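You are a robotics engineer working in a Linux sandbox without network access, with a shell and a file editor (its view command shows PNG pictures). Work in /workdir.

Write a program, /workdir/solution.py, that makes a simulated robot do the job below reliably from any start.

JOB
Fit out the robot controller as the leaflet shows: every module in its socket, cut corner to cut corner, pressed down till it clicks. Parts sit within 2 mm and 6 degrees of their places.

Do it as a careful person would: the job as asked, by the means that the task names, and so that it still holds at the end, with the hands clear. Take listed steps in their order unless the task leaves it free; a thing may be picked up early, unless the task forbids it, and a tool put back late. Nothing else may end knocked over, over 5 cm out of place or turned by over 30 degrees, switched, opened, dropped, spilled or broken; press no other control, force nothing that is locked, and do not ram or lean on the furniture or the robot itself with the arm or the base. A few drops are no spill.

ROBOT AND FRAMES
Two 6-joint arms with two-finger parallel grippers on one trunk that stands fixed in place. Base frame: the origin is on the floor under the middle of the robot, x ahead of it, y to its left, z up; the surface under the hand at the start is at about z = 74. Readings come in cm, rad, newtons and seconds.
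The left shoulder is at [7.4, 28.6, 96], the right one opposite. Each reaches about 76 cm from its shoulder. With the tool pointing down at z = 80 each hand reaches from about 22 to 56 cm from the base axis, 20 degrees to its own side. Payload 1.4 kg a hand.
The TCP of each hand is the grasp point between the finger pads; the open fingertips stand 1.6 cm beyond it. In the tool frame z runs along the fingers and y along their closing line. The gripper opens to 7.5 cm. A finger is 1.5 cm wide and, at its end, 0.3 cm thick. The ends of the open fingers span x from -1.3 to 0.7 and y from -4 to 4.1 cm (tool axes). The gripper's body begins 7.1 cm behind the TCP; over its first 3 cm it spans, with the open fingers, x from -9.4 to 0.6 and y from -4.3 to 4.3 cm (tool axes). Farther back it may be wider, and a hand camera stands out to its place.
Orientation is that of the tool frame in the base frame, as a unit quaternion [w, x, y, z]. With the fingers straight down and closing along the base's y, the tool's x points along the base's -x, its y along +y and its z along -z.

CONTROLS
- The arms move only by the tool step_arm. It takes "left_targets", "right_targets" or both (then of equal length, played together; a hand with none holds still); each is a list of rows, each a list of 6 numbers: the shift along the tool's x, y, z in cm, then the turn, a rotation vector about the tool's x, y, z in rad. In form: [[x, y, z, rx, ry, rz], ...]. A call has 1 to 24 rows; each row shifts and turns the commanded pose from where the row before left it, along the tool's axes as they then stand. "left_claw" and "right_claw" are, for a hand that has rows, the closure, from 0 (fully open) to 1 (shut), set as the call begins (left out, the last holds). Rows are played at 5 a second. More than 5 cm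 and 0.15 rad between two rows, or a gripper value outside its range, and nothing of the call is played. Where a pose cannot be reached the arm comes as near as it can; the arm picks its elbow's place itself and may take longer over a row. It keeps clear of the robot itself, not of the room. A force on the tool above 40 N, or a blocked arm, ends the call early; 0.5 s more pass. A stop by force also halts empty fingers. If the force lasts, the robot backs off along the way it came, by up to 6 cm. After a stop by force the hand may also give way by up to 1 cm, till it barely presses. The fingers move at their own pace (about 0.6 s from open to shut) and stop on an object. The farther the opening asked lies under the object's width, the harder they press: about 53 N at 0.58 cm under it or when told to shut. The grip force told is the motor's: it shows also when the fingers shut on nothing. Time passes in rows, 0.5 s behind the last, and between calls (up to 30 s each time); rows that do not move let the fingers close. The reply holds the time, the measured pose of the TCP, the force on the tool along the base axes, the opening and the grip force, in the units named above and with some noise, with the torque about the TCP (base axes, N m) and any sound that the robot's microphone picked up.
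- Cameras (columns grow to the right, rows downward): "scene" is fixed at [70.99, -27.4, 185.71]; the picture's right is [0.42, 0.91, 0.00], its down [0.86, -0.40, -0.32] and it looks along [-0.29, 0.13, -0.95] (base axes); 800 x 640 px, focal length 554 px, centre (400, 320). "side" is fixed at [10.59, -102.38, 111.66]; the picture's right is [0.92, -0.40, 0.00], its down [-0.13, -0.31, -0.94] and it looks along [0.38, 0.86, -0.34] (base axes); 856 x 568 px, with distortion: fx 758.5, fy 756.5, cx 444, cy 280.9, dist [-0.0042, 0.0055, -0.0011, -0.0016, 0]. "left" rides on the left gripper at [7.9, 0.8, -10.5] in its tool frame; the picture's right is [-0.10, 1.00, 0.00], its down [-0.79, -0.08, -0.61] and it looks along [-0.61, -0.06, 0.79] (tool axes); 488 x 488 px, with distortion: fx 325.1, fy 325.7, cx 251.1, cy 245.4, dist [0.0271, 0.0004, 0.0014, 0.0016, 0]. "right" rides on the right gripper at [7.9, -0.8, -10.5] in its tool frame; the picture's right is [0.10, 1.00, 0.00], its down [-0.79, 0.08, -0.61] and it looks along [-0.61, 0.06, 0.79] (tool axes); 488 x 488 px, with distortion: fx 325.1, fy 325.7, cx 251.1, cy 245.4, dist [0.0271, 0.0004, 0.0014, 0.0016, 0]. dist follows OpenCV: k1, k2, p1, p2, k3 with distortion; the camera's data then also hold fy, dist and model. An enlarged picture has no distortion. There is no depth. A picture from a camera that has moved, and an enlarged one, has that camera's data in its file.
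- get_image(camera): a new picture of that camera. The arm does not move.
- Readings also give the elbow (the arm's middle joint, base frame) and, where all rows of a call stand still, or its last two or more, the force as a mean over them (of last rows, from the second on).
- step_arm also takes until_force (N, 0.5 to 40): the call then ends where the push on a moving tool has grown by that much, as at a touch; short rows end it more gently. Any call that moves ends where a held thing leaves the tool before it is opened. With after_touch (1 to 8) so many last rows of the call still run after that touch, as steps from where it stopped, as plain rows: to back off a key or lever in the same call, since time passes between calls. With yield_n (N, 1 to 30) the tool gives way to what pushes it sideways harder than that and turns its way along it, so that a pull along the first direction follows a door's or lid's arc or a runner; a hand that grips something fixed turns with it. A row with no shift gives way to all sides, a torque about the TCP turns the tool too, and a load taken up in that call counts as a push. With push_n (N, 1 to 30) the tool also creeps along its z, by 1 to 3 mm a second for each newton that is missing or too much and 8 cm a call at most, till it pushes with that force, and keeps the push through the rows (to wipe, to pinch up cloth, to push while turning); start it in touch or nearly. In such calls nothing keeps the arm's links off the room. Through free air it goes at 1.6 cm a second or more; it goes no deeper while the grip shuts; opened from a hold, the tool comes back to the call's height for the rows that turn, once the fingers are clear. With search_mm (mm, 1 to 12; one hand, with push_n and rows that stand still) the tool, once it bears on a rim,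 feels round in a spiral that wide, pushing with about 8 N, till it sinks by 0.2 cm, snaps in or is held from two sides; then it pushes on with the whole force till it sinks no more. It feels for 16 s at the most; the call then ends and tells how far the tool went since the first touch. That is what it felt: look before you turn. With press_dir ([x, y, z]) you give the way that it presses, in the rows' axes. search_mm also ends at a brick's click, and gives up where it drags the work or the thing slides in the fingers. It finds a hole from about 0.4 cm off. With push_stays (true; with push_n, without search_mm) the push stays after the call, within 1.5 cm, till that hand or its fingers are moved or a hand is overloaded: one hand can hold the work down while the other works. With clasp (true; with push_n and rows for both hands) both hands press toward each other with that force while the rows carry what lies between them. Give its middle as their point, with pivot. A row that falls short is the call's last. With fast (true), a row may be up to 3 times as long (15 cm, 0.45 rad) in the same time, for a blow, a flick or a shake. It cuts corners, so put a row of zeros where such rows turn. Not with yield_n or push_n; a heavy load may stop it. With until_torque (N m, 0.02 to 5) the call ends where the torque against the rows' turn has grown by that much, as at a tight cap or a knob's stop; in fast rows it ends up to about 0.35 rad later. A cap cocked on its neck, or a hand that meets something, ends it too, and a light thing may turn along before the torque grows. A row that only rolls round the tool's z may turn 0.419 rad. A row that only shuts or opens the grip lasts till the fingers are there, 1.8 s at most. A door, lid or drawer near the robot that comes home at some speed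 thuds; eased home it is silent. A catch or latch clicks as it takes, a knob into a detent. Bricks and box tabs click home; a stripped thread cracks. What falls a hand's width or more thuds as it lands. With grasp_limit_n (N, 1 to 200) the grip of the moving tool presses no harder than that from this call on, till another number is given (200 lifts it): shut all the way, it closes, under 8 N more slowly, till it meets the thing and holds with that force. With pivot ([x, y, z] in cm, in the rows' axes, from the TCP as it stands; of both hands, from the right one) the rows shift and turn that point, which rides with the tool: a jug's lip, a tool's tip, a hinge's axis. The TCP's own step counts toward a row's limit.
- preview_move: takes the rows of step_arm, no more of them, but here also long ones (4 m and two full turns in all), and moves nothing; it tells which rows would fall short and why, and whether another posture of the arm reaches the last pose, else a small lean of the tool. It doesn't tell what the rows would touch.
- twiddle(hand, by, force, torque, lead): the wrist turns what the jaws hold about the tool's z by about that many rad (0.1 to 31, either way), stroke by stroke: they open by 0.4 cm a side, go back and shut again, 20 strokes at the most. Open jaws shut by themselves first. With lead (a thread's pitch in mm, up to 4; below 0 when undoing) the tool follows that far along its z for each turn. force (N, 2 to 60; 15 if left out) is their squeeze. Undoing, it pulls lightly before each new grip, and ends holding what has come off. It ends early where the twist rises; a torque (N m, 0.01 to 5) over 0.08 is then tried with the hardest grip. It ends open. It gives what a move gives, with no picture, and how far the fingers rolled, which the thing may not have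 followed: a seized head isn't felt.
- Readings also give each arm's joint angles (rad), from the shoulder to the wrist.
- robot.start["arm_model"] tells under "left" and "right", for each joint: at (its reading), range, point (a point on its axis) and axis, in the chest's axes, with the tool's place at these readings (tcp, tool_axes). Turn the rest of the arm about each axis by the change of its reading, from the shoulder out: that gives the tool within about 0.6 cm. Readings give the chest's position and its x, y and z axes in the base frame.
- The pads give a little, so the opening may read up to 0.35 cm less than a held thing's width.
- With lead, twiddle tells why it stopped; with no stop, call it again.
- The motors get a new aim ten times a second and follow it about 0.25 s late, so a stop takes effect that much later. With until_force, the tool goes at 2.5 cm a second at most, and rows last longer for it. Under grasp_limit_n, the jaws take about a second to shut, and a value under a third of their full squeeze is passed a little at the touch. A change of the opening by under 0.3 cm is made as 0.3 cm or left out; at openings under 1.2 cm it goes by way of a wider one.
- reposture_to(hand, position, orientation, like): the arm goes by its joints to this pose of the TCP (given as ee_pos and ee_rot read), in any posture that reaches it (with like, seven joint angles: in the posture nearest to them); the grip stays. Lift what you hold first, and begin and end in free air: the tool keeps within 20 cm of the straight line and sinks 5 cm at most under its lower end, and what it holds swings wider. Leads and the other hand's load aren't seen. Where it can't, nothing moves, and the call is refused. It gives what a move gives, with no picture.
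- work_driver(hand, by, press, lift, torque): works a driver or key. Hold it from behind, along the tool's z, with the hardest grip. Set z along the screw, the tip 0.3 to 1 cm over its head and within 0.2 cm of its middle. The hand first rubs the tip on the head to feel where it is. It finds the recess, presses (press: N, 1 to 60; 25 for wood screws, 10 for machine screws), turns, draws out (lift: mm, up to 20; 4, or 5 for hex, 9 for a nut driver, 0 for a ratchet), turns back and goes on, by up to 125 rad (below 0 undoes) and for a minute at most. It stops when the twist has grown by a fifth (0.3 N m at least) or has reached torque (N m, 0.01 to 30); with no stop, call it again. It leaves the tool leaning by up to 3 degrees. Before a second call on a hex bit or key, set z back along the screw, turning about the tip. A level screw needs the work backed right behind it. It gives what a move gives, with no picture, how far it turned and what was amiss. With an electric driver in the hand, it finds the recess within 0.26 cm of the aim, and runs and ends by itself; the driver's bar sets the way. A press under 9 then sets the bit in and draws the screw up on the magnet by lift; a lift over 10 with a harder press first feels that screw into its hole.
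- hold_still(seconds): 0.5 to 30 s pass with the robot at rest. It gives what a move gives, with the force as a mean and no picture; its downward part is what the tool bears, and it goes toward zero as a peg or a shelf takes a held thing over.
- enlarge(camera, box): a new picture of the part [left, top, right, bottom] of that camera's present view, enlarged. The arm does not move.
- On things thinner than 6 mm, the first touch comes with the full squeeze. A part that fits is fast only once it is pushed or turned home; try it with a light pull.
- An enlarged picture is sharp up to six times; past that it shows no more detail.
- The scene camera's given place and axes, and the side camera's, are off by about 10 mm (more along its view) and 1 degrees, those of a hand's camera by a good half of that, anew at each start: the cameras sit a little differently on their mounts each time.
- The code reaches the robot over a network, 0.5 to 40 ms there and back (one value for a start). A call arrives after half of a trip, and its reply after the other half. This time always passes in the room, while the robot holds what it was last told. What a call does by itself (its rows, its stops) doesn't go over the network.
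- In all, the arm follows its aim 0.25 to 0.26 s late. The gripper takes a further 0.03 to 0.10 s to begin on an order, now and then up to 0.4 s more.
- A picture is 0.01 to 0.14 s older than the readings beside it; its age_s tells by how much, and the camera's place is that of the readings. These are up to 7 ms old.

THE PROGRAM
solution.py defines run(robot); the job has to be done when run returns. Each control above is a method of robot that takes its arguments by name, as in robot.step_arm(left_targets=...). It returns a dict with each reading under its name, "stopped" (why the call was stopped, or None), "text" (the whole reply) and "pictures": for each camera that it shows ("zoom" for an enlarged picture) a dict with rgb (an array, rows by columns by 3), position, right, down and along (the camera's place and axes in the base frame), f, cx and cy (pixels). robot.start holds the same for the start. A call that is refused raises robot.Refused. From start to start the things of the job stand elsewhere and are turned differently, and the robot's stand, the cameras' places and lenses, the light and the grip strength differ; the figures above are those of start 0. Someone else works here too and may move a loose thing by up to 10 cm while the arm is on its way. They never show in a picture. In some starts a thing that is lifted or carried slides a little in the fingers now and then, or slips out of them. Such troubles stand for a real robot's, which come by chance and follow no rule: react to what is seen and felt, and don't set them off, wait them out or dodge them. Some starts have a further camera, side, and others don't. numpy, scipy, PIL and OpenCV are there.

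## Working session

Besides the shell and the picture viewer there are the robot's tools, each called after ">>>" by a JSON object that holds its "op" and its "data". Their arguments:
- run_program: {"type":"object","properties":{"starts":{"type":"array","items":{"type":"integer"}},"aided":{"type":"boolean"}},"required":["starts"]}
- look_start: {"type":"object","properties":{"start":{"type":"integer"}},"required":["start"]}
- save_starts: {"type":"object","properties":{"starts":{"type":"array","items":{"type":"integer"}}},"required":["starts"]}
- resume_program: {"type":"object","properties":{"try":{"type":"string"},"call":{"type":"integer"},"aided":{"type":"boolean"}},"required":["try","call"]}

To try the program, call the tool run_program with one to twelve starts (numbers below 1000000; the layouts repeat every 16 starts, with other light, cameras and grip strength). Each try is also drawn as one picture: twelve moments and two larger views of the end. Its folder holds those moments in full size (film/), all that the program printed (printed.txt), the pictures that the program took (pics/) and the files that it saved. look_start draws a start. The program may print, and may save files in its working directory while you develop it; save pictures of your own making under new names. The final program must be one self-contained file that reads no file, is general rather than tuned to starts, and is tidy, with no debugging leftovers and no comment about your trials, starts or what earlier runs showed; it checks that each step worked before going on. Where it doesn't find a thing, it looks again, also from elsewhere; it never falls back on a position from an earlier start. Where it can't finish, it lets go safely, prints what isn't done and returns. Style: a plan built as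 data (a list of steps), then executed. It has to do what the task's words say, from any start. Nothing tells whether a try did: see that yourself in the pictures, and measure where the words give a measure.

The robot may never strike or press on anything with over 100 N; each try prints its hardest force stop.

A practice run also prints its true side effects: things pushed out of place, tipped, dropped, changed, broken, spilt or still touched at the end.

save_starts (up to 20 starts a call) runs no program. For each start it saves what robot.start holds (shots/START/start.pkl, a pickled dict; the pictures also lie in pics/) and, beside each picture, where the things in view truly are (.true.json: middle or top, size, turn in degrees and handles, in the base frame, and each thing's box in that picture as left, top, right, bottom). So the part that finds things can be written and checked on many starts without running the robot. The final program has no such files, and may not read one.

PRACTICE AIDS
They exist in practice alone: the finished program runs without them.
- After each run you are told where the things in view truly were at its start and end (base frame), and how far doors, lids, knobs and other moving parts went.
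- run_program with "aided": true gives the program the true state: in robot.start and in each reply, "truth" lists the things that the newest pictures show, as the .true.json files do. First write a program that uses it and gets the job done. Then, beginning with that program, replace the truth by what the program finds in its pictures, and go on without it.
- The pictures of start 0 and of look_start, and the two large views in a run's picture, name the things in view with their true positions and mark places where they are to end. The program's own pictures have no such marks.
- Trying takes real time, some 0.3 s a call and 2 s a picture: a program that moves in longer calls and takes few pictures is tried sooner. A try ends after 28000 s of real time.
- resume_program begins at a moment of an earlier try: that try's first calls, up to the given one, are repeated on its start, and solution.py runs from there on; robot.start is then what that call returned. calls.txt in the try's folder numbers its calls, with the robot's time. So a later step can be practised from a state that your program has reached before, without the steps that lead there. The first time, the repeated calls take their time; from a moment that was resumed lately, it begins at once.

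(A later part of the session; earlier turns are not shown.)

```bash
cd /workdir; cat src/10_geometry.py src/20_arms.py src/35_models.py
```

```text
import functools
import itertools
import math
from dataclasses import dataclass, field

import cv2
import numpy as np
from scipy.optimize import least_squares, linear_sum_assignment
from scipy.spatial import ConvexHull
from scipy.spatial.transform import Rotation

# ---------------------------------------------------------------- geometry

DEG = math.pi / 180
EX, EY, EZ = np.eye(3)


def rot(vector):
    return Rotation.from_rotvec(np.asarray(vector, float)).as_matrix()


def rotvec(matrix):
    return Rotation.from_matrix(matrix).as_rotvec()


def frame(turn=None, place=None):
    """A 4 x 4 pose, or a stack of them."""
    turn = np.eye(3) if turn is None else np.asarray(turn, float)
    place = np.zeros(3) if place is None else np.asarray(place, float)
    pose = np.zeros(np.broadcast_shapes(turn.shape[:-2], place.shape[:-1]) + (4, 4))
    pose[..., :3, :3], pose[..., :3, 3], pose[..., 3, 3] = turn, place, 1
    return pose


def shift(vector):
    return frame(None, vector)


def inv(pose):
    back = np.swapaxes(pose[..., :3, :3], -1, -2)
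    return frame(back, -(back @ pose[..., :3, 3:])[..., 0])


def apply(pose, points):
    return points @ np.swapaxes(pose[..., :3, :3], -1, -2) + (
        pose[:3, 3] if pose.ndim == 2 else pose[..., None, :3, 3])


def motion(six):
    """The pose for a shift (cm) and a rotation vector (rad)."""
    return frame(rot(six[3:6]), six[:3])


def six_of(pose):
    return np.concatenate([pose[:3, 3], rotvec(pose[:3, :3])])


def adjoint(pose):
    """Carries a small motion from a frame's own axes to those in which its pose is given."""
    turn = pose[:3, :3]
    return np.block([[turn, np.cross(pose[:3, 3], turn.T).T], [np.zeros((3, 3)), turn]])


def apart(a, b):
    """Distance (cm) and angle (degrees) between two poses."""
    d = six_of(inv(a) @ b)
    return float(np.linalg.norm(d[:3])), float(np.linalg.norm(d[3:]) / DEG)


def between(a, b, part):
    turn = rotvec(a[:3, :3].T @ b[:3, :3])
    return frame(a[:3, :3] @ rot(turn * part), a[:3, 3] * (1 - part) + b[:3, 3] * part)


def unit(v):
    return v / (np.linalg.norm(v, axis=-1, keepdims=True) + 1e-12)


def turn_onto(a, b):
    """The least turn that takes one direction into another."""
    axis = np.cross(a, b)
    return rot(unit(axis) * math.atan2(np.linalg.norm(axis), a @ b))


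class Solid:
    """A convex body: its corners, face planes and edges."""

    def __init__(self, points):
        points = np.asarray(points, float)
        hull = ConvexHull(points)
        planes = []
        for plane in hull.equations:
            if not any(np.allclose(plane, other, atol=1e-6) for other in planes):
                planes.append(plane)
        self.corners = points[hull.vertices]
        self.normals, self.offsets = np.array(planes)[:, :3], np.array(planes)[:, 3]
        self.middle = self.corners.mean(0)
        self.radius = np.linalg.norm(self.corners - self.middle, axis=1).max()
        on = np.abs(self.corners @ self.normals.T + self.offsets) < 1e-5
        self.faces = [np.flatnonzero(column) for column in on.T]
        self.edges = []
        for i, j in itertools.combinations(range(len(planes)), 2):
            ends = np.flatnonzero(on[:, i] & on[:, j])
            if len(ends) == 2:
                self.edges.append((*self.corners[ends], i, j))

    def gap(self, points):
        """How far points lie outside (never overrated); negative inside."""
        return (points @ self.normals.T + self.offsets).max(-1)

    def hides(self, eye, points, margin=0.0):
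        """Whether the body, grown by margin, cuts the sight lines from eye to points."""
        start = self.normals @ eye + self.offsets - margin
        rate = (points - eye) @ self.normals.T
        rate = np.where(np.abs(rate) < 1e-9, 1e-9, rate)
        cut = -start / rate
        enter = np.where(rate < 0, cut, 0).max(-1)
        leave = np.where(rate > 0, cut, 1).min(-1)
        return np.maximum(enter, 0) < np.minimum(leave, 1)

    def skin(self, spacing):
        """Points along all edges."""
        lines = [np.linspace(a, b, int(np.linalg.norm(b - a) / spacing) + 2) for a, b, _, _ in self.edges]
        return np.unique(np.round(np.vstack(lines), 4), axis=0)


def box(low, high):
    return Solid(list(itertools.product(*zip(low, high))))

# ---------------------------------------------------------------- the arms

HANDS = ("left", "right")
SIDE = {"left": 1, "right": -1}
SHOULDER = {hand: np.array([6.0, 30.0 * side, 96.0]) for hand, side in SIDE.items()}
JOINT_LOW = np.array([-2.58309, -1.53589, 0.03491, -1.53589, 0.03491, -2.05949])
JOINT_HIGH = np.array([3.01942, 2.05949, 3.05433, 1.53589, 3.10669, 2.05949])
JOINT_STIFFNESS = np.array([80.0, 80, 80, 10, 10, 10])
UPPER_ARM, FOREARM, FOREARM_RISE = 26.4, math.hypot(24.5, 6.0), math.atan2(6.0, 24.5)
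DOWN = np.diag([-1.0, 1.0, -1.0])
LINK_SHIFTS = ((2, 0, 0), (0, 0, UPPER_ARM), (24.5, 0, 6), (0, 0, -7.4), (0, 0, 0))
JOINT_AXES = (2, 1, 1, 1, 0, 2)
JOINT_ZERO = np.array([0, 0, 1, 1, 1, 0]) * math.pi / 2
FLANGE_TO_TCP = frame(DOWN, (-4.4, 0, -16.63))
STRAIGHTEST = 14 * DEG


def spin(axis, angle):
    """Turns about a coordinate axis, for an array of angles."""
    angle = np.asarray(angle, float)
    turn, (i, j) = np.zeros(angle.shape + (3, 3)), ((axis + 1) % 3, (axis + 2) % 3)
    turn[..., axis, axis] = 1
    turn[..., i, i] = turn[..., j, j] = np.cos(angle)
    turn[..., j, i], turn[..., i, j] = np.sin(angle), -np.sin(angle)
    return turn


def joint_signs(hand):
    return np.array([-SIDE[hand], 1, 1, 1, SIDE[hand], SIDE[hand]])


def link_frames(hand, joints):
    """The frames of the six links and of the tool."""
    angles = (np.asarray(joints) - JOINT_ZERO) * joint_signs(hand)
    frames = [frame(spin(2, angles[..., 0]), SHOULDER[hand])]
    for index, offset in enumerate(LINK_SHIFTS, 1):
        frames.append(frames[-1] @ frame(spin(JOINT_AXES[index], angles[..., index]), offset))
    return frames + [frames[-1] @ FLANGE_TO_TCP]


def forward(hand, joints):
    return link_frames(hand, joints)[-1]


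def inverse(hand, pose, straightest=0.0):
    """Joint angles for tool poses. Out of reach, the elbow keeps a bend of straightest."""
    axes, side = pose[..., :3, :3], SIDE[hand]
    wrist = pose[..., :3, 3] - 4.4 * axes[..., 0] - 16.63 * axes[..., 2] - SHOULDER[hand]
    bearing = np.arctan2(wrist[..., 1], wrist[..., 0])
    c, s = np.cos(bearing)[..., None], np.sin(bearing)[..., None]
    out, across, up = (axes[..., 0, :] * c + axes[..., 1, :] * s, axes[..., 1, :] * c - axes[..., 0, :] * s,
                       axes[..., 2, :])
    tilt = np.arctan2(out[..., 2], -up[..., 2])
    far = np.hypot(wrist[..., 0], wrist[..., 1]) - 2 - 7.4 * np.sin(tilt)
    high = wrist[..., 2] + 7.4 * np.cos(tilt)
    span = np.hypot(far, high)
    bend = np.arccos(np.clip((span ** 2 - UPPER_ARM ** 2 - FOREARM ** 2) / (2 * UPPER_ARM * FOREARM), -1, 1))
    bend = np.maximum(bend, straightest)
    lift = np.arctan2(far, high) - np.arctan2(FOREARM * np.sin(bend), UPPER_ARM + FOREARM * np.cos(bend))
    ahead = out * np.cos(tilt)[..., None] + up * np.sin(tilt)[..., None]
    return np.stack([-side * bearing, lift, bend + FOREARM_RISE, math.pi - tilt - lift - bend - FOREARM_RISE,
                     math.pi / 2 + side * np.arcsin(np.clip(across[..., 2], -1, 1)),
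                     side * np.arctan2(-ahead[..., 1], -ahead[..., 0])], -1)


def joint_screws(hand, frames):
    """Each joint's axis and a point on it."""
    axes = [frames[j][..., :3, JOINT_AXES[j]] * sign for j, sign in enumerate(joint_signs(hand))]
    return np.stack(axes, -2), np.stack([link[..., :3, 3] for link in frames[:6]], -2)


def weight_torques(hand, joints):
    """Roughly what the links' weight does to each joint (N m)."""
    frames = link_frames(hand, joints)
    axes, points = joint_screws(hand, frames)
    masses = ((1, 1.2, (0, 0, 13)), (2, 1.0, (12, 0, 5)), (3, 0.45, (5, 0, -5)), (4, 0.4, (0, 0, 0)),
              (5, 0.7, (0, 0, -6)))
    total = 0
    for link, mass, middle in masses:
        lever = (frames[link] @ (*middle, 1))[..., None, :3] - points
        total = total + np.sum(np.cross(lever, -0.0981 * mass * EZ) * axes, -1) * (np.arange(6) <= link)
    return total


class Kinematics:
    """Where the tool truly is at given joint readings, learnt from what the hand's camera sees.

    The errors are a shifted base, a shifted tool, an offset in each joint and a sag under the arm's weight.
    """

    SLACK = np.array([2, 2, 1, 0.006, 0.006, 0.03] + [0.3] * 3 + [0.02] * 3 + [0.06] * 6 + [0.004] * 3 + [0.02] * 3)
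    FLOOR = np.diag(np.array([0.07] * 3 + [0.003] * 3) ** 2)

    def __init__(self, hand):
        self.hand, self.errors, self.sightings = hand, np.zeros(24), []

    def parts(self, errors):
        base = shift(SHOULDER[self.hand]) @ motion(errors[:6]) @ shift(-SHOULDER[self.hand])
        return base, motion(errors[6:12]), errors[12:18], errors[18:]

    def tool(self, joints, errors=None, torques=None):
        base, tip, offsets, sag = self.parts(self.errors if errors is None else errors)
        torques = weight_torques(self.hand, joints) if torques is None else torques
        return base @ forward(self.hand, joints + offsets + sag * torques) @ tip

    def joints(self, pose, straightest=-1.0, rough=False):
        """The readings at which the tool truly has this pose."""
        base, tip, offsets, sag = self.parts(self.errors)
        ideal = inv(base) @ pose @ inv(tip)
        slip = offsets + sag * weight_torques(self.hand, np.array([0, 0.9, 1.0, 0.8, 1.57, 0]))
        true = inverse(self.hand, ideal, max(0.0, straightest + slip[2]))
        if not rough:
            slip = offsets + sag * weight_torques(self.hand, true - slip)
        return true - slip

    def ends(self, joints):
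        """The least and the greatest readings that the joints allow. The wrist's end nears as the elbow straightens."""
        offsets, unknown = self.errors[12:18], 0 if self.sightings else 5 * DEG
        straight = np.clip((50 * DEG + FOREARM_RISE - joints[..., 2:3]) / (30 * DEG), 0, 1)
        return (JOINT_LOW - np.minimum(offsets, 0) + unknown,
                JOINT_HIGH - np.maximum(offsets, 0) - unknown - straight * np.eye(6)[3] * 5 * DEG)

    def allowed(self, joints):
        low, high = self.ends(joints)
        return np.clip(joints, low + DEG, high - DEG)

    def strain(self, joints, margin=0.0):
        """A cost for a posture that is near the arm's limits, infinite beyond them."""
        bend, lean = joints[..., 2] - FOREARM_RISE, np.abs(joints[..., 4] - math.pi / 2)
        low, high = self.ends(joints)
        spare = np.minimum(joints - low, high - joints).min(-1)
        cost = np.clip(2 - bend / (18 * DEG), 0, 2) + np.clip(1 - spare / (10 * DEG), 0, 1) + 0.3 * lean
        usable = (bend > STRAIGHTEST + 3 * DEG + margin) & (spare > 3 * DEG + margin) & (lean < 66 * DEG - margin)
        return np.where(usable & (bend < 135 * DEG) & (np.abs(joints[..., 0]) < 110 * DEG), cost, np.inf)

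    def learn(self, joints, tool, spread):
        """Take in one sighting of the tool's pose, with its covariance in the tool's axes."""
        self.sightings.append((joints, tool, np.linalg.inv(np.linalg.cholesky(spread + self.FLOOR))))
        joints, tools, scales = map(np.array, zip(*self.sightings))
        torques = weight_torques(self.hand, joints)

        def misses(errors):
            off = inv(self.tool(joints, errors, torques)) @ tools
            return (scales @ np.hstack([off[:, :3, 3], rotvec(off[:, :3, :3])])[..., None])[..., 0]

        for turn in range(4):
            miss = misses(self.errors)
            slope = np.stack([(misses(self.errors + step) - miss).ravel() for step in np.eye(24) * 1e-5], 1) / 1e-5
            trust = 1 / (1 + np.sum(miss ** 2, 1) / 30) if turn or len(miss) > 8 else np.ones(len(miss))
            weighted = slope.T * np.repeat(trust, 6)
            self.errors = self.errors - np.linalg.solve(weighted @ slope + np.diag(self.SLACK ** -2),
                                                        weighted @ miss.ravel() + self.errors / self.SLACK ** 2)

# ---------------------------------------------------------------- the things of the job
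# A module's axes: x through its thickness, y along its length, z up from its foot.
# Its cut corner is at (+x, -y), and so is that of each socket in the board's axes.

TABLE = 74.0
RIM_HEIGHT, SOCKET_DEPTH, BEVEL = 2.4, 1.2, 0.1


def outline(width, length, cut, grow=0.0):
    cut, x, y = cut + grow * (2 - math.sqrt(2)), width / 2 + grow, length / 2 + grow
    return np.array([(-x, -y, 0), (x - cut, -y, 0), (x, cut - y, 0), (x, y, 0), (-x, y, 0)])


class Kind:
    """A type of module: its shape and its looks."""

    def __init__(self, name, size, cut, colour, finned=False):
        self.name, self.size, self.cut, self.colour, self.finned = name, np.array(size, float), cut, colour, finned
        width, length, height = size
        rings = [(-BEVEL, -height / 2), (0, BEVEL - height / 2), (0, height / 2 - BEVEL), (-BEVEL, height / 2)]
        self.shape = Solid(np.vstack([outline(width, length, cut, grow) + z * EZ for grow, z in rings]))
        self.body = Solid(np.vstack([outline(width, length, cut) + z * EZ for z in (-height / 2, height / 2)]))
        self.skin = self.body.skin(0.7)
        lines = [(a, b, None, 1) for a, b, _, _ in self.shape.edges]
        faces = [(i, j) for _, _, i, j in self.shape.edges]
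        self.all_marks = marks_along(lines, max(size) / 22)
        self.beside = np.array(faces)[self.all_marks.lines]
        upright = np.abs(self.shape.normals[:, 2])
        self.bevelled = ((upright > 0.1) & (upright < 0.9))[self.beside].any(1)

    def marks(self, eye, focal):
        marks = self.all_marks
        facing = np.einsum("nk,njk->nj", unit(eye - marks.points), self.shape.normals[self.beside])
        front, back = facing.max(1), facing.min(1)
        weights = np.where(back < 0, 1.0, np.where(self.bevelled, 0.2, 0.6))
        weights = weights * (front > 0) * ((back < 0) | (back > 0.08))
        marks = Marks(marks.points, marks.ways, marks.sides, weights, marks.lines)
        return marks[weights > 0]

    def rise(self, pose):
        """The height of the module's middle over what it rests on."""
        return -(self.shape.corners @ pose[2, :3]).min()


PSU = Kind("power supply", (4.0, 7.2, 6.4), 0.6, "plain")
CPU = Kind("processor module", (2.0, 7.2, 6.4), 0.6, "plain")
LARGE_AMP = Kind("large amplifier", (2.6, 7.2, 7.0), 0.6, "plain", finned=True)
SMALL_AMP = Kind("small amplifier", (2.0, 6.0, 5.6), 0.6, "blue", finned=True)
RELAY = Kind("safety relay", (2.2, 3.6, 4.2), 0.6, "yellow")
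FUSE = Kind("fuse carrier", (1.4, 2.8, 3.2), 0.49, "orange")
BATTERY = Kind("backup battery", (2.4, 2.4, 4.0), 0.6, "purple")
GREEN = Kind("green terminal block", (1.8, 2.7, 3.0), 0.5, "green")
RED = Kind("red terminal block", (1.8, 3.4, 3.0), 0.5, "red")
GREY = Kind("grey terminal block", (1.8, 4.2, 3.0), 0.5, "plain")
KINDS = (PSU, CPU, LARGE_AMP, SMALL_AMP, RELAY, FUSE, BATTERY, GREEN, RED, GREY)

# The board's axes: x along its rows, y toward its back wall, the origin at the height of the sockets' rims.
BACK_ROW, FRONT_ROW = 3.74, -5.06
SOCKETS = {
    "PSU": (PSU, -15.0, BACK_ROW), "CPU": (CPU, -9.8, BACK_ROW),
    "J1": (LARGE_AMP, -5.3, BACK_ROW), "J2": (LARGE_AMP, -0.6, BACK_ROW), "J3": (LARGE_AMP, 4.1, BACK_ROW),
    "J4": (SMALL_AMP, 8.5, BACK_ROW), "J5": (SMALL_AMP, 12.6, BACK_ROW), "J6": (SMALL_AMP, 16.7, BACK_ROW),
    "K1": (RELAY, -15.8, FRONT_ROW), "K2": (RELAY, -11.2, FRONT_ROW),
    "F1": (FUSE, -6.6, FRONT_ROW), "F2": (FUSE, -2.6, FRONT_ROW), "BAT": (BATTERY, 1.8, FRONT_ROW),
    "X1": (GREEN, 6.6, FRONT_ROW), "X2": (RED, 11.3, FRONT_ROW), "X3": (GREY, 16.0, FRONT_ROW),
}


def seat_of(socket):
    """The pose of a module that is home in this socket, in the board's axes."""
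    kind, x, y = SOCKETS[socket]
    return shift((x, y, kind.size[2] / 2 - SOCKET_DEPTH))


class BoardModel:
    """The edges of the sockets: both sides of the light rim, and the feet of the walls."""

    RINGS = ((0.35, 0, -1, 1.0), (0.15, 0, 1, 1.0), (0.33, -SOCKET_DEPTH, -1, 0.5), (0.04, -SOCKET_DEPTH, 1, 0.5))

    def __init__(self):
        lines, notes = [], []
        for kind, x, y in SOCKETS.values():
            for ring, (grow, z, lighter, weight) in enumerate(self.RINGS):
                corners = outline(*kind.size[:2], kind.cut, grow) + (x, y, z)
                for a, b in zip(corners, np.roll(corners, -1, 0)):
                    outward = unit(np.cross(b - a, EZ))
                    lines.append((a, b, outward * lighter, weight))
                    notes.append((ring, *outward, x, y, *kind.size[:2] / 2))
        self.all_marks = marks_along(lines, 0.6)
        self.notes = np.array(notes)[self.all_marks.lines]

    def marks(self, eye, focal):
        ring, outward, middle, half = self.notes[:, 0], self.notes[:, 1:4], self.notes[:, 4:6], self.notes[:, 6:]
        sight = eye - self.all_marks.points
        facing = np.sum(unit(sight) * outward, 1)
        at_rim = self.all_marks.points + sight * SOCKET_DEPTH / np.maximum(sight[:, 2:], 0.1)
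        beyond = (np.abs(at_rim[:, :2] - middle) - half).max(1)
        clear = ((ring < 2) | ((ring == 2) & (facing > 0.2) & (beyond < 1.4))
                 | ((ring == 3) & (facing < -0.2) & (beyond < -0.1)))
        scale = focal / np.linalg.norm(sight, axis=1) * np.sqrt(1 - facing ** 2)
        return self.all_marks[clear & (scale > 5)]


BOARD = BoardModel()
BOARD_SOLIDS = (box((-19.7, -9.4, -RIM_HEIGHT), (19.7, 9.4, -SOCKET_DEPTH)),
                box((-17.4, -7.5, -SOCKET_DEPTH), (18.1, 7.7, 0)), box((-19.7, 8.8, -RIM_HEIGHT), (19.7, 9.4, 1.1)))


class LeafletModel:
    """The leaflet's outline. Its axes: the origin in the middle of its foot, x to its back, z up."""

    def __init__(self):
        slope = np.array([14.7, 0, 26.0])
        self.corners = np.array([21 * EY, -21 * EY, slope - 21 * EY, slope + 21 * EY])
        self.solid = Solid(np.vstack([self.corners, self.corners * (0, 1.04, 0) + 19 * EX]))
        inward = (slope, EY, -slope, -EY)
        self.all_marks = marks_along([(a, b, unit(side), 1) for a, b, side in
                                      zip(self.corners, np.roll(self.corners, -1, 0), inward)], 1.0)

    def marks(self, eye, focal):
        return self.all_marks


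LEAFLET = LeafletModel()
ROBOT_SOLIDS = [box((-15, -43, TABLE), (16.5, 43, 86.5)), box((-9, -5, TABLE), (2, 5, 170))] + [
    box((0, y - 5, TABLE), (11, y + 5, 115)) for y in (-30, 30)]
```

```bash
cd /workdir; cat src/30_views.py src/32_gripper.py src/40_finding.py
```

```text
# ---------------------------------------------------------------- pictures and edge fitting


def camera_pose(picture):
    axes = np.stack([picture["right"], picture["down"], picture["along"]], 1).astype(float)
    left, _, right = np.linalg.svd(axes)
    return frame(left @ right, picture["position"])


class View:
    """A picture freed of distortion, with the pose of its camera."""

    def __init__(self, picture, pose=None):
        rgb = np.asarray(picture["rgb"])
        self.f, self.cx, self.cy = float(picture["f"]), picture["cx"] - 0.5, picture["cy"] - 0.5
        if picture.get("dist") is not None:
            lens = np.array([[self.f, 0, self.cx], [0, picture.get("fy", self.f), self.cy], [0, 0, 1]])
            plain = np.array([[self.f, 0, self.cx], [0, self.f, self.cy], [0, 0, 1]])
            maps = cv2.initUndistortRectifyMap(lens, np.array(picture["dist"], float), None, plain,
                                               rgb.shape[1::-1], cv2.CV_32FC1)
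            rgb = cv2.remap(rgb, *maps, cv2.INTER_CUBIC, borderMode=cv2.BORDER_REPLICATE)
        self.rgb = rgb
        self.image = cv2.GaussianBlur(rgb.astype(np.float32), (0, 0), 0.7)
        self.size = np.array(rgb.shape[1::-1])
        self.pose = camera_pose(picture) if pose is None else pose
        self.blockers = []

    def pixels(self, seen):
        depth = np.maximum(seen[..., 2:], 1e-3)
        return seen[..., :2] / depth * self.f + (self.cx, self.cy)

    def project(self, points):
        return self.pixels(apply(inv(self.pose), np.asarray(points, float)))

    def rays(self, pixels):
        pixels = np.asarray(pixels, float)
        flat = (pixels - (self.cx, self.cy)) / self.f
        return np.concatenate([flat, np.ones_like(flat[..., :1])], -1) @ self.pose[:3, :3].T

    def on_level(self, pixels, height):
        rays = self.rays(pixels)
        return self.pose[:3, 3] + rays * (height - self.pose[2, 3]) / rays[..., 2:]

    def inside(self, pixels, border=3):
        return np.all((pixels >= border) & (pixels <= self.size - 1 - border), -1)

    def colours(self, pixels, image=None):
        flat = pixels.reshape(len(pixels), -1, 2).astype(np.float32)
        found = cv2.remap(self.image if image is None else image, flat[..., 0], flat[..., 1],
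                          cv2.INTER_LINEAR, borderMode=cv2.BORDER_REPLICATE)
        return found.reshape(pixels.shape[:-1] + (-1,))

    def open_to(self, points):
        """Which points (base frame) lie in the picture with nothing known in front of them."""
        seen = apply(inv(self.pose), points)
        free = (seen[:, 2] > 1) & self.inside(self.pixels(seen))
        for solid, pose, margin in self.blockers:
            if free.any():
                back = inv(pose)
                free[free] = ~solid.hides(apply(back, self.pose[:3, 3]), apply(back, points[free]), margin)
        return free


def zoom_box(view, point, half):
    """The part of a picture that shows half cm around a point."""
    seen = apply(inv(view.pose), point)
    span = view.size / view.size.min() * np.clip(view.f * half / seen[2], view.size.min() / 12, view.size.min() / 2)
    middle = np.clip(view.pixels(seen), span, view.size - span)
    return [int(round(edge)) for edge in (*(middle - span), *(middle + span))]


@dataclass
class Marks:
    """Points on the edges of a model. side points to the lighter side, where that is known."""
    points: np.ndarray
    ways: np.ndarray
    sides: np.ndarray
    weights: np.ndarray
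    lines: np.ndarray

    def __getitem__(self, which):
        return Marks(self.points[which], self.ways[which], self.sides[which], self.weights[which],
                     self.lines[which])

    def __len__(self):
        return len(self.points)


def marks_along(lines, spacing):
    """Marks for lines given as (start, end, lighter side or None, weight)."""
    parts = []
    for index, (a, b, side, weight) in enumerate(lines):
        count = max(1, round(np.linalg.norm(b - a) / spacing))
        along = (np.arange(count)[:, None] + 1) / (count + 1)
        side = np.zeros(3) if side is None else side
        parts.append((a + (b - a) * along, np.tile(unit(b - a), (count, 1)), np.tile(side, (count, 1)),
                      np.full(count, float(weight)), np.full(count, index)))
    return Marks(*map(np.concatenate, zip(*parts)))


def image_marks(view, marks, pose):
    """Marks in the camera's frame, their pixels, and the edges' normals in the picture."""
    relative = inv(view.pose) @ pose
    seen = apply(relative, marks.points)
    pixels = view.pixels(seen)
    tangent = unit(view.pixels(apply(relative, marks.points + 0.01 * marks.ways)) - pixels)
    normal = tangent[:, ::-1] * (-1, 1)
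    lighter = np.sum((view.pixels(apply(relative, marks.points + 0.01 * marks.sides)) - pixels) * normal, 1)
    return seen, pixels, np.where(lighter[:, None] < 0, -normal, normal)


def nearest_edges(view, marks, pixels, normal, reach):
    """For each mark the offset (pixels) to the likeliest edge within reach, and that edge's contrast."""
    step = 1.0 if reach > 4 else 0.5
    count = int(math.ceil(reach / step)) + 2
    across = np.arange(-count, count + 1) * step
    tangent = normal[:, ::-1] * (1, -1)
    taps = (pixels[:, None, None] + across[None, :, None, None] * normal[:, None, None]
            + np.array([-3, -1.5, 0, 1.5, 3])[None, None, :, None] * tangent[:, None, None])
    colour = view.colours(taps).mean(2)
    change = (colour[:, 2:] - colour[:, :-2]) / step
    signed = np.any(marks.sides != 0, 1)[:, None]
    slope = np.where(signed, np.maximum(change.mean(-1), 0), np.sqrt((change ** 2).mean(-1)))
    before, middle, after, across = slope[:, :-2], slope[:, 1:-1], slope[:, 2:], across[2:-2]
    contrast = middle / (colour[:, 2:-2].mean(-1) + 14)
    liking = np.minimum(contrast, 0.25 + 0.1 * contrast) * np.exp(-(across / reach) ** 2)
    liking = liking * ((middle >= before) & (middle > after))
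    best = np.arange(len(pixels)), liking.argmax(1)
    bow = np.minimum(before[best] - 2 * middle[best] + after[best], -1e-9)
    fine = np.clip(0.5 * (before[best] - after[best]) / bow, -0.5, 0.5)
    return across[best[1]] + fine * step, np.where(liking[best] > 0, contrast[best], 0)


@dataclass
class Fit:
    pose: np.ndarray
    support: float = 0.0
    count: int = 0
    spread: np.ndarray = field(default_factory=lambda: np.eye(6) * 1e3)

    def doubt(self, point=(0, 0, 0)):
        """The standard error (cm) of a point of the model."""
        lever = np.hstack([np.eye(3), -np.cross(np.eye(3), point)])
        return math.sqrt(np.trace(lever @ self.spread @ lever.T))


def visible_marks(view, model, pose):
    marks = model.marks(apply(inv(pose), view.pose[:3, 3]), view.f)
    return marks[view.open_to(apply(pose, marks.points))]


def fit_edges(views, model, pose, slack, reaches=(10, 6, 3, 2), expected=None):
    """Refine a model's pose on the edges in pictures.

    slack gives how far the pose may stray from expected, along and about the model's axes.
    """
    expected = pose if expected is None else expected
    slack = np.asarray(slack, float)
    stiffness = np.diag(slack ** -2.0) if slack.ndim == 1 else np.linalg.inv(slack)
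    result = Fit(pose)
    for reach in reaches:
        rows, misses, weights, nominal = [], [], [], []
        for view in views:
            marks = visible_marks(view, model, pose)
            if len(marks) < 4:
                continue
            seen, pixels, normal = image_marks(view, marks, pose)
            miss, strength = nearest_edges(view, marks, pixels, normal, reach)
            slope = np.column_stack([normal, -np.sum(normal * seen[:, :2], 1) / seen[:, 2]])
            slope = (slope * view.f / seen[:, 2:]) @ (inv(view.pose) @ pose)[:3, :3]
            rows.append(np.hstack([slope, np.cross(marks.points, slope)]))
            misses.append(miss)
            weights.append(marks.weights * np.clip((strength - 0.015) / 0.06, 0, 1))
            nominal.append(marks.weights)
        if not rows:
            return Fit(pose)
        rows, misses, weights, nominal = map(np.concatenate, (rows, misses, weights, nominal))
        drift, step = six_of(inv(expected) @ pose), np.zeros(6)
        for width in (1.0, 0.6, 0.4, 0.3, 0.3):
            scale = max(0.7, width * reach * 0.7)
            trust = weights / (1 + ((misses - rows @ step) / scale) ** 2) ** 2 / (2 * scale) ** 2
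            normal_matrix = rows.T @ (rows * trust[:, None]) + stiffness
            step = np.linalg.solve(normal_matrix, rows.T @ (trust * misses) - stiffness @ drift)
        pose = pose @ motion(step)
        agree = weights * np.exp(-0.5 * ((misses - rows @ step) / 1.0) ** 2)
        result = Fit(pose, float(agree.sum() / nominal.sum()), len(rows), np.linalg.inv(normal_matrix))
    return result


def slide_search(view, model, poses, reach, keep=1):
    """Slide the model over the picture by up to reach pixels, from each of several poses.

    Gives (score, pose) for the best places; the slide is taken as a shift across the line of sight.
    """
    shrink = max(1, int(round(reach / 30)))
    small = cv2.resize(np.log(view.image + 14), None, fx=1 / shrink, fy=1 / shrink, interpolation=cv2.INTER_AREA)
    gx, gy = (cv2.Sobel(small, cv2.CV_32F, *order) / 4 for order in ((1, 0), (0, 1)))
    span, maps = int(reach / shrink) + 1, {}

    def response(heading, signed):
        if (heading, signed) not in maps:
            change = gx * math.cos(heading * math.pi / 8) + gy * math.sin(heading * math.pi / 8)
            total = np.sqrt((gx ** 2 + gy ** 2).mean(-1))
            along = np.maximum(change.mean(-1), 0) if signed else np.sqrt((change ** 2).mean(-1))
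            level = np.minimum(along, 0.2) / 0.2 * (along / (total + 0.01)) ** 4
            level = cv2.GaussianBlur(cv2.dilate(level.astype(np.float32), np.ones((3, 3))), (0, 0), 0.8)
            maps[heading, signed] = np.pad(level, span)
        return maps[heading, signed]

    found = []
    for pose in poses:
        marks = visible_marks(view, model, pose)
        if len(marks) < 8:
            continue
        marks = marks[::max(1, len(marks) // 250)]
        seen, pixels, normal = image_marks(view, marks, pose)
        cells = np.clip((pixels + 0.5) // shrink, 0, np.array(small.shape[1::-1]) - 1).astype(int)
        headings = np.round(np.arctan2(normal[:, 1], normal[:, 0]) * 8 / math.pi).astype(int)
        total = np.zeros((2 * span + 1,) * 2, np.float32)
        for (u, v), heading, signed, weight in zip(cells, headings, np.any(marks.sides != 0, 1), marks.weights):
            level = response(heading % (16 if signed else 8), bool(signed))
            total += weight * level[v:v + 2 * span + 1, u:u + 2 * span + 1]
        total /= marks.weights.sum()
        for _ in range(keep):
            v, u = np.unravel_index(total.argmax(), total.shape)
            slide = np.array([u - span, v - span, 0]) * shrink * np.median(seen[:, 2]) / view.f
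            found.append((float(total[v, u]), shift(view.pose[:3, :3] @ slide) @ pose))
            total[max(0, v - 4):v + 5, max(0, u - 4):u + 5] = 0
    return sorted(found, key=lambda pair: -pair[0])

# ---------------------------------------------------------------- the gripper, in the tool's axes

WIDEST = 7.5
TIP, FRONT = 1.6, 0.7
# Level by level: z, the x of the finger's flank, and the finger's thickness.
FINGER = np.array([(1.6, -0.4, 0.25), (0.6, -1.3, 0.43), (-0.3, -2.0, 0.59), (-1.1, -2.6, 0.73), (-2.3, -3.6, 1.25),
                   (-3.5, -4.6, 1.75), (-4.3, -5.6, 2.1), (-4.9, -6.6, 2.3)])
FINGER_SOLIDS = [Solid([(x, y, z) for z, flank, thick in levels for x in (FRONT, flank) for y in (0, thick * side)])
                 for side in (1, -1) for levels in (FINGER[:4], np.vstack([FINGER[3:], (-6.6, -9.3, 2.6)]))]
PALM = box((-9.4, -7, -12), (1.2, 7, -5.9))


def gripper_blockers(tool, opening):
    sides = (1, 1, -1, -1)
    fingers = [(solid, tool @ shift(EY * side * opening / 2), 0.12) for solid, side in zip(FINGER_SOLIDS, sides)]
    return fingers + [(PALM, tool, 0.2)]


def finger_points(opening):
    """Points that outline the fingers."""
    half = [(x, opening / 2 + y * thick, z) for z, flank, thick in FINGER[:6]
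            for x, y in ((FRONT, 1), (flank, 0.5), ((FRONT + flank) / 2, 0.9), (FRONT, 0))[:2 + (z < 0) + (z < -2)]]
    return np.vstack([half, np.multiply(half, (1, -1, 1))])


def body_points(opening):
    """Points that outline the rest of the hand, camera included."""
    wide = max(4.2, opening / 2 + 2.4)
    rails = [(x, y, z) for x, z in ((FRONT, -6.4), (-9.3, -5.6)) for y in np.linspace(-wide, wide, 5)]
    rails += [(x, y, z) for x, z in ((FRONT, -8.8), (-9.3, -8.8), (-8.8, -11.3)) for y in (-4.2, -1.4, 1.4, 4.2)]
    roots = [(x, y * (opening / 2 + out), z) for y in (1, -1)
             for x, out, z in ((FRONT, 2.3, -4.9), (-2.5, 2.3, -4.9), (-5.6, 1, -4.3), (-7.4, 1, -5.1))]
    camera = [(x, y, z) for x, z in ((8.9, -10.2), (10.4, -11.8), (8.9, -13.3)) for y in (-1.4, 1.4)]
    return np.array(rails + roots + camera + [(3, 0, -11.4), (5.5, 0, -11.4), (7.5, 0, -11.2)])


class FingerModel:
    """The outline of the fingers as the hand's camera sees it."""

    OUTER = ((0.27, 1.6), (0.74, -1.1), (2.06, -4.2))
    FLANK = ((FRONT, 1.6), (-0.4, 1.6), (-0.78, 1.2), (-1.32, 0.6), (-1.8, 0.0), (-3.73, -3.0))

    def __init__(self, opening):
        lines = []
        for side in (1, -1):
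            y = side * opening / 2
            outer = [np.array([FRONT, y + side * thick, z]) for thick, z in self.OUTER]
            flank = [np.array([x, y, z]) for x, z in self.FLANK]
            lines += [(a, b, side * EY, 1) for a, b in zip(outer, outer[1:])]
            lines += [(a, b, -side * EY, 1) for a, b in zip(flank, flank[1:])] + [(flank[0], outer[0], EZ, 3)]
        self.all_marks = marks_along(lines, 0.2)

    def marks(self, eye, focal):
        return self.all_marks

# ---------------------------------------------------------------- finding things in pictures

# Hue (degrees) and least strength of each colour, with the table as the reference for the light.
HUES = {"green": (-140, 0.46), "yellow": (-78, 0.33), "orange": (-39, 0.24), "red": (-2, 0.5), "purple": (63, 0.3),
        "blue": (122, 0.14)}
TABLE_TINT = -0.24 - 0.17j
UPRIGHT, LYING, ON_EDGE = np.eye(3), rot(-90 * DEG * EY), rot(-90 * DEG * EX)
CUBE_TURNS = np.round(Rotation.create_group("O").as_matrix())


def table_colour(view):
    grid = np.stack(np.meshgrid(np.arange(24.0, 70), np.arange(-52.0, 52), [TABLE]), -1).reshape(-1, 3)
    colours = view.colours(view.project(grid[view.open_to(grid)])[:, None])[:, 0]
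    red, green, blue = colours.T
    return np.median(colours[(green > 1.08 * red) & (green > blue) & (green < 1.7 * red)], 0)


def tints(view, table):
    """Each pixel's departure from grey as a complex number, and its brightness against the table."""
    logs = np.log(view.image + 10) - np.log(table + 10).astype(np.float32)
    return (logs[..., 0] - logs[..., 1]) + 1j * (logs[..., 2] - logs[..., 1]) + TABLE_TINT, logs.mean(-1)


def likeness(view, table, colour):
    """How well each pixel fits a colour, from 0 to 1."""
    tint, light = tints(view, table)
    if colour == "table":
        found = (np.abs(tint - TABLE_TINT) < 0.12) & (np.abs(light) < 0.7)
    elif colour == "paper":
        found = (np.abs(tint + 0.05j) < 0.15) & (light > 0.15)
    elif colour == "plain":
        found = np.clip((0.18 - np.abs(tint)) / 0.06, 0, 1)
    else:
        hue, least = HUES[colour]
        astray = np.abs(np.angle(tint * np.exp(-1j * hue * DEG))) / DEG
        found = np.clip((24 - astray) / 8, 0, 1) * np.clip((np.abs(tint) - least) / 0.08 + 0.5, 0, 1)
    return found.astype(np.float32)


def level_slack(pose, across, up, tilt, turn):
    """A covariance given along and about the base's axes, in the axes of pose."""
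    axes = np.kron(np.eye(2), pose[:3, :3])
    return axes.T @ np.diag(np.array([across, across, up, tilt, tilt, turn]) ** 2) @ axes


def resting(kind, turn, place):
    """The pose of a module that rests on the table."""
    pose = frame(turn, (place[0], place[1], 0))
    return shift((TABLE + kind.rise(pose)) * EZ) @ pose


def settled(kind, pose):
    """The nearest pose in which the module rests flat on the table."""
    axis = np.argmax(np.abs(pose[2, :3]))
    up = pose[:3, axis] * np.sign(pose[2, axis])
    return resting(kind, turn_onto(up, EZ) @ pose[:3, :3], pose[:3, 3])


def top_of(kind, pose):
    return apply(pose, kind.body.corners)[:, 2].max()


def onto_table(view, kind, pose):
    """Move a module along the line of sight till it rests on the table."""
    return frame(pose[:3, :3], view.on_level(view.project(pose[:3, 3]), TABLE + kind.rise(pose)))


def silhouette(view, solid, pose):
    return cv2.convexHull(view.project(apply(pose, solid.corners)).astype(np.float32))[:, 0]


def blot(image, view, solid, pose, margin):
    """Clear what a body covers in an image of a view, and margin cm around it."""
    corners = apply(inv(view.pose) @ pose, solid.corners)
    if corners[:, 2].min() > 2:
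        rim = np.int32(np.clip(silhouette(view, solid, pose), -5000, 5000))
        cv2.fillConvexPoly(image, rim, 0)
        cv2.polylines(image, [rim], True, 0, max(1, round(2 * margin * view.f / corners[:, 2].mean())))


def peak(fitting, pixels, size):
    """The middle of the fullest patch, in an image with so many pixels to the cm."""
    for width, least in ((0.8 * size, 0.5), (min(2.0, 0.8 * size), 0.4)):
        blurred = cv2.GaussianBlur(fitting, (0, 0), 0.35 * width * pixels)
        if blurred.max() > least:
            return np.array(cv2.minMaxLoc(blurred)[3], float)
    return None


def looks(view, kind, pose, fitting):
    """A bonus where the colour ends at the module's outline and the fins lie toward its head."""
    rim = silhouette(view, kind.body, pose)
    scale = view.f / np.linalg.norm(pose[:3, 3] - view.pose[:3, 3])
    sides = np.roll(rim, -1, 0) - rim
    along = rim + sides * np.linspace(0.1, 0.9, 7)[:, None, None]
    outward = unit(sides[:, ::-1] * (1, -1)) * 0.35 * scale
    lengths = np.linalg.norm(sides, axis=1)
    inner, outer = (np.average(view.colours(along + way * outward, fitting)[..., 0].mean(0), weights=lengths)
                    for way in (-1, 1))
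    bonus = 0.2 * (inner - outer - 0.7)
    if kind.finned and apply(inv(pose), view.pose[:3, 3])[0] > kind.size[0] / 2 + 2:
        strip = np.stack(np.meshgrid([0.5], np.linspace(-0.3, 0.3, 7), np.linspace(0.26, 0.42, 12)), -1)[:, 0]
        head, foot = (np.log(view.colours(view.project(apply(pose, (strip * kind.size * (1, 1, end)).reshape(-1, 3)))
                                          [:, None]).mean() + 10) for end in (1, -1))
        bonus += 0.4 * (np.clip(head - foot, -0.25, 0.25) - 0.25)
    return bonus


def recognise(view, table, kind, point, reach):
    """The best pose for a module that rests on the table within reach cm of point, and its score."""
    pixels = view.f / np.linalg.norm(point - view.pose[:3, 3])
    guesses = [onto_table(view, kind, frame(rot(yaw * DEG * EZ) @ face, point))
               for face in (LYING, UPRIGHT, ON_EDGE) for yaw in range(0, 180, 6)]
    rough = []
    for _, pose in slide_search(view, kind, guesses, reach * pixels)[:8]:
        alike = [pose @ frame(turn) for turn in CUBE_TURNS if np.abs(np.abs(turn) @ kind.size - kind.size).max() < 0.9]
        rough += [other for other in alike if all(apart(other, known)[1] > 14 for known in rough)]
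    fitting, found = likeness(view, table, kind.colour), [(0.0, None)]
    for _, pose in slide_search(view, kind, [onto_table(view, kind, pose) for pose in rough], 0.8 * pixels)[:12]:
        pose = onto_table(view, kind, pose)
        fit = fit_edges([view], kind, pose, level_slack(pose, 1, 0.05, 0.003, 0.1), (8, 6, 4, 3, 2))
        usual = 0.04 * (pose[2, 0] > 0.9) + 0.02 * (pose[2, 2] > 0.9)
        if fit.count > 25:
            found.append((fit.support + looks(view, kind, fit.pose, fitting) + usual, settled(kind, fit.pose)))
    return sorted(found, key=lambda pair: -pair[0])


def board_guesses(view, table):
    """Poses where something of the board's size covers the table, the likeliest first."""
    bare = cv2.blur(likeness(view, table, "table"), (5, 5))
    inner = np.array([(x, y, -1) for x in np.linspace(-18.5, 18.5, 13) for y in (-8, -4, 0, 4, 8)])
    outer = np.array([(x, y, -2) for x in np.linspace(-18, 18, 9) for y in (-11, 12)]
                     + [(x, y, -2) for x in (-21.5, 21.5) for y in np.linspace(-8, 8, 9)])
    spots = np.stack(np.meshgrid(np.arange(34.0, 66), np.arange(-30.0, 31), [TABLE + RIM_HEIGHT]), -1).reshape(-1, 1, 3)
    found = []
    for yaw in np.arange(-135, -44, 3):
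        turn = rot(yaw * DEG * EZ)
        around, on = (view.colours(view.project(spots + points @ turn.T), bare).mean((1, 2)) for points in (outer, inner))
        found.append(((around - on).max(), frame(turn, spots[(around - on).argmax(), 0])))
    guesses = []
    for _, pose in sorted(found, key=lambda pair: -pair[0]):
        if all(apart(pose, other)[1] > 8 for other in guesses):
            guesses.append(pose)
    return guesses[:3]


def find_board(views, guesses, reach, slack):
    """The best fit of the board near any of several poses."""
    places = slide_search(views[0], BOARD, guesses, reach, keep=2)[:6]
    fits = [fit_edges(views, BOARD, pose, slack, (8, 8, 6, 4, 3, 2, 2)) for _, pose in places]
    return max(fits, key=lambda fit: fit.support, default=Fit(guesses[0]))


def find_leaflet(view, table, board):
    paper = cv2.blur(likeness(view, table, "paper"), (5, 5))
    marks = LEAFLET.all_marks[::3]
    spots = np.stack(np.meshgrid(board[0, 3] + np.arange(8.0, 40), board[1, 3] + np.arange(-36.0, 37), [TABLE]), -1)
    spots, best = spots.reshape(-1, 1, 3), (0.0, None)
    for yaw in np.arange(-45, 46, 3):
        turn = rot(yaw * DEG * EZ)
        inner, outer = (view.project(spots + (marks.points + way * marks.sides) @ turn.T) for way in (0.9, -0.9))
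        score = ((view.colours(inner, paper) - view.colours(outer, paper))[..., 0] * view.inside(inner)).mean(1)
        if score.max() > best[0]:
            best = (score.max(), frame(turn, spots[score.argmax(), 0]))
    if best[0] < 0.2:
        return None
    return fit_edges([view], LEAFLET, best[1], (1, 1, 0.01, 0.001, 0.001, 0.05), (8, 6, 4, 3)).pose


def find_table(view, table):
    """The table's outline, as points in the base frame."""
    mask = cv2.morphologyEx(likeness(view, table, "table").astype(np.uint8), cv2.MORPH_OPEN, np.ones((5, 5)))
    _, labels, stats, _ = cv2.connectedComponentsWithStats(mask)
    large = 1 + np.flatnonzero(stats[1:, cv2.CC_STAT_AREA] > 0.1 * stats[1:, cv2.CC_STAT_AREA].max())
    rim = cv2.convexHull(cv2.findNonZero(np.isin(labels, large).astype(np.uint8)))[:, 0]
    return view.on_level(rim, TABLE)


def find_fingers(views, opening):
    """Where the fingers are in the tool's axes as they are read; the views are posed in those axes."""
    model, fits = FingerModel(opening), []
    for view in views:
        sight = unit(np.array([FRONT, 0, TIP]) - view.pose[:3, 3])
        places = slide_search(view, model, [shift(sight * depth) for depth in np.arange(-2.4, 2.5, 0.2)], 55)
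        fits.append(fit_edges(views, model, places[0][1], (1, 1, 1, 0.006, 0.006, 0.006), (8, 6, 4, 3, 2, 2), np.eye(4)))
    return max(fits, key=lambda fit: fit.support)
```

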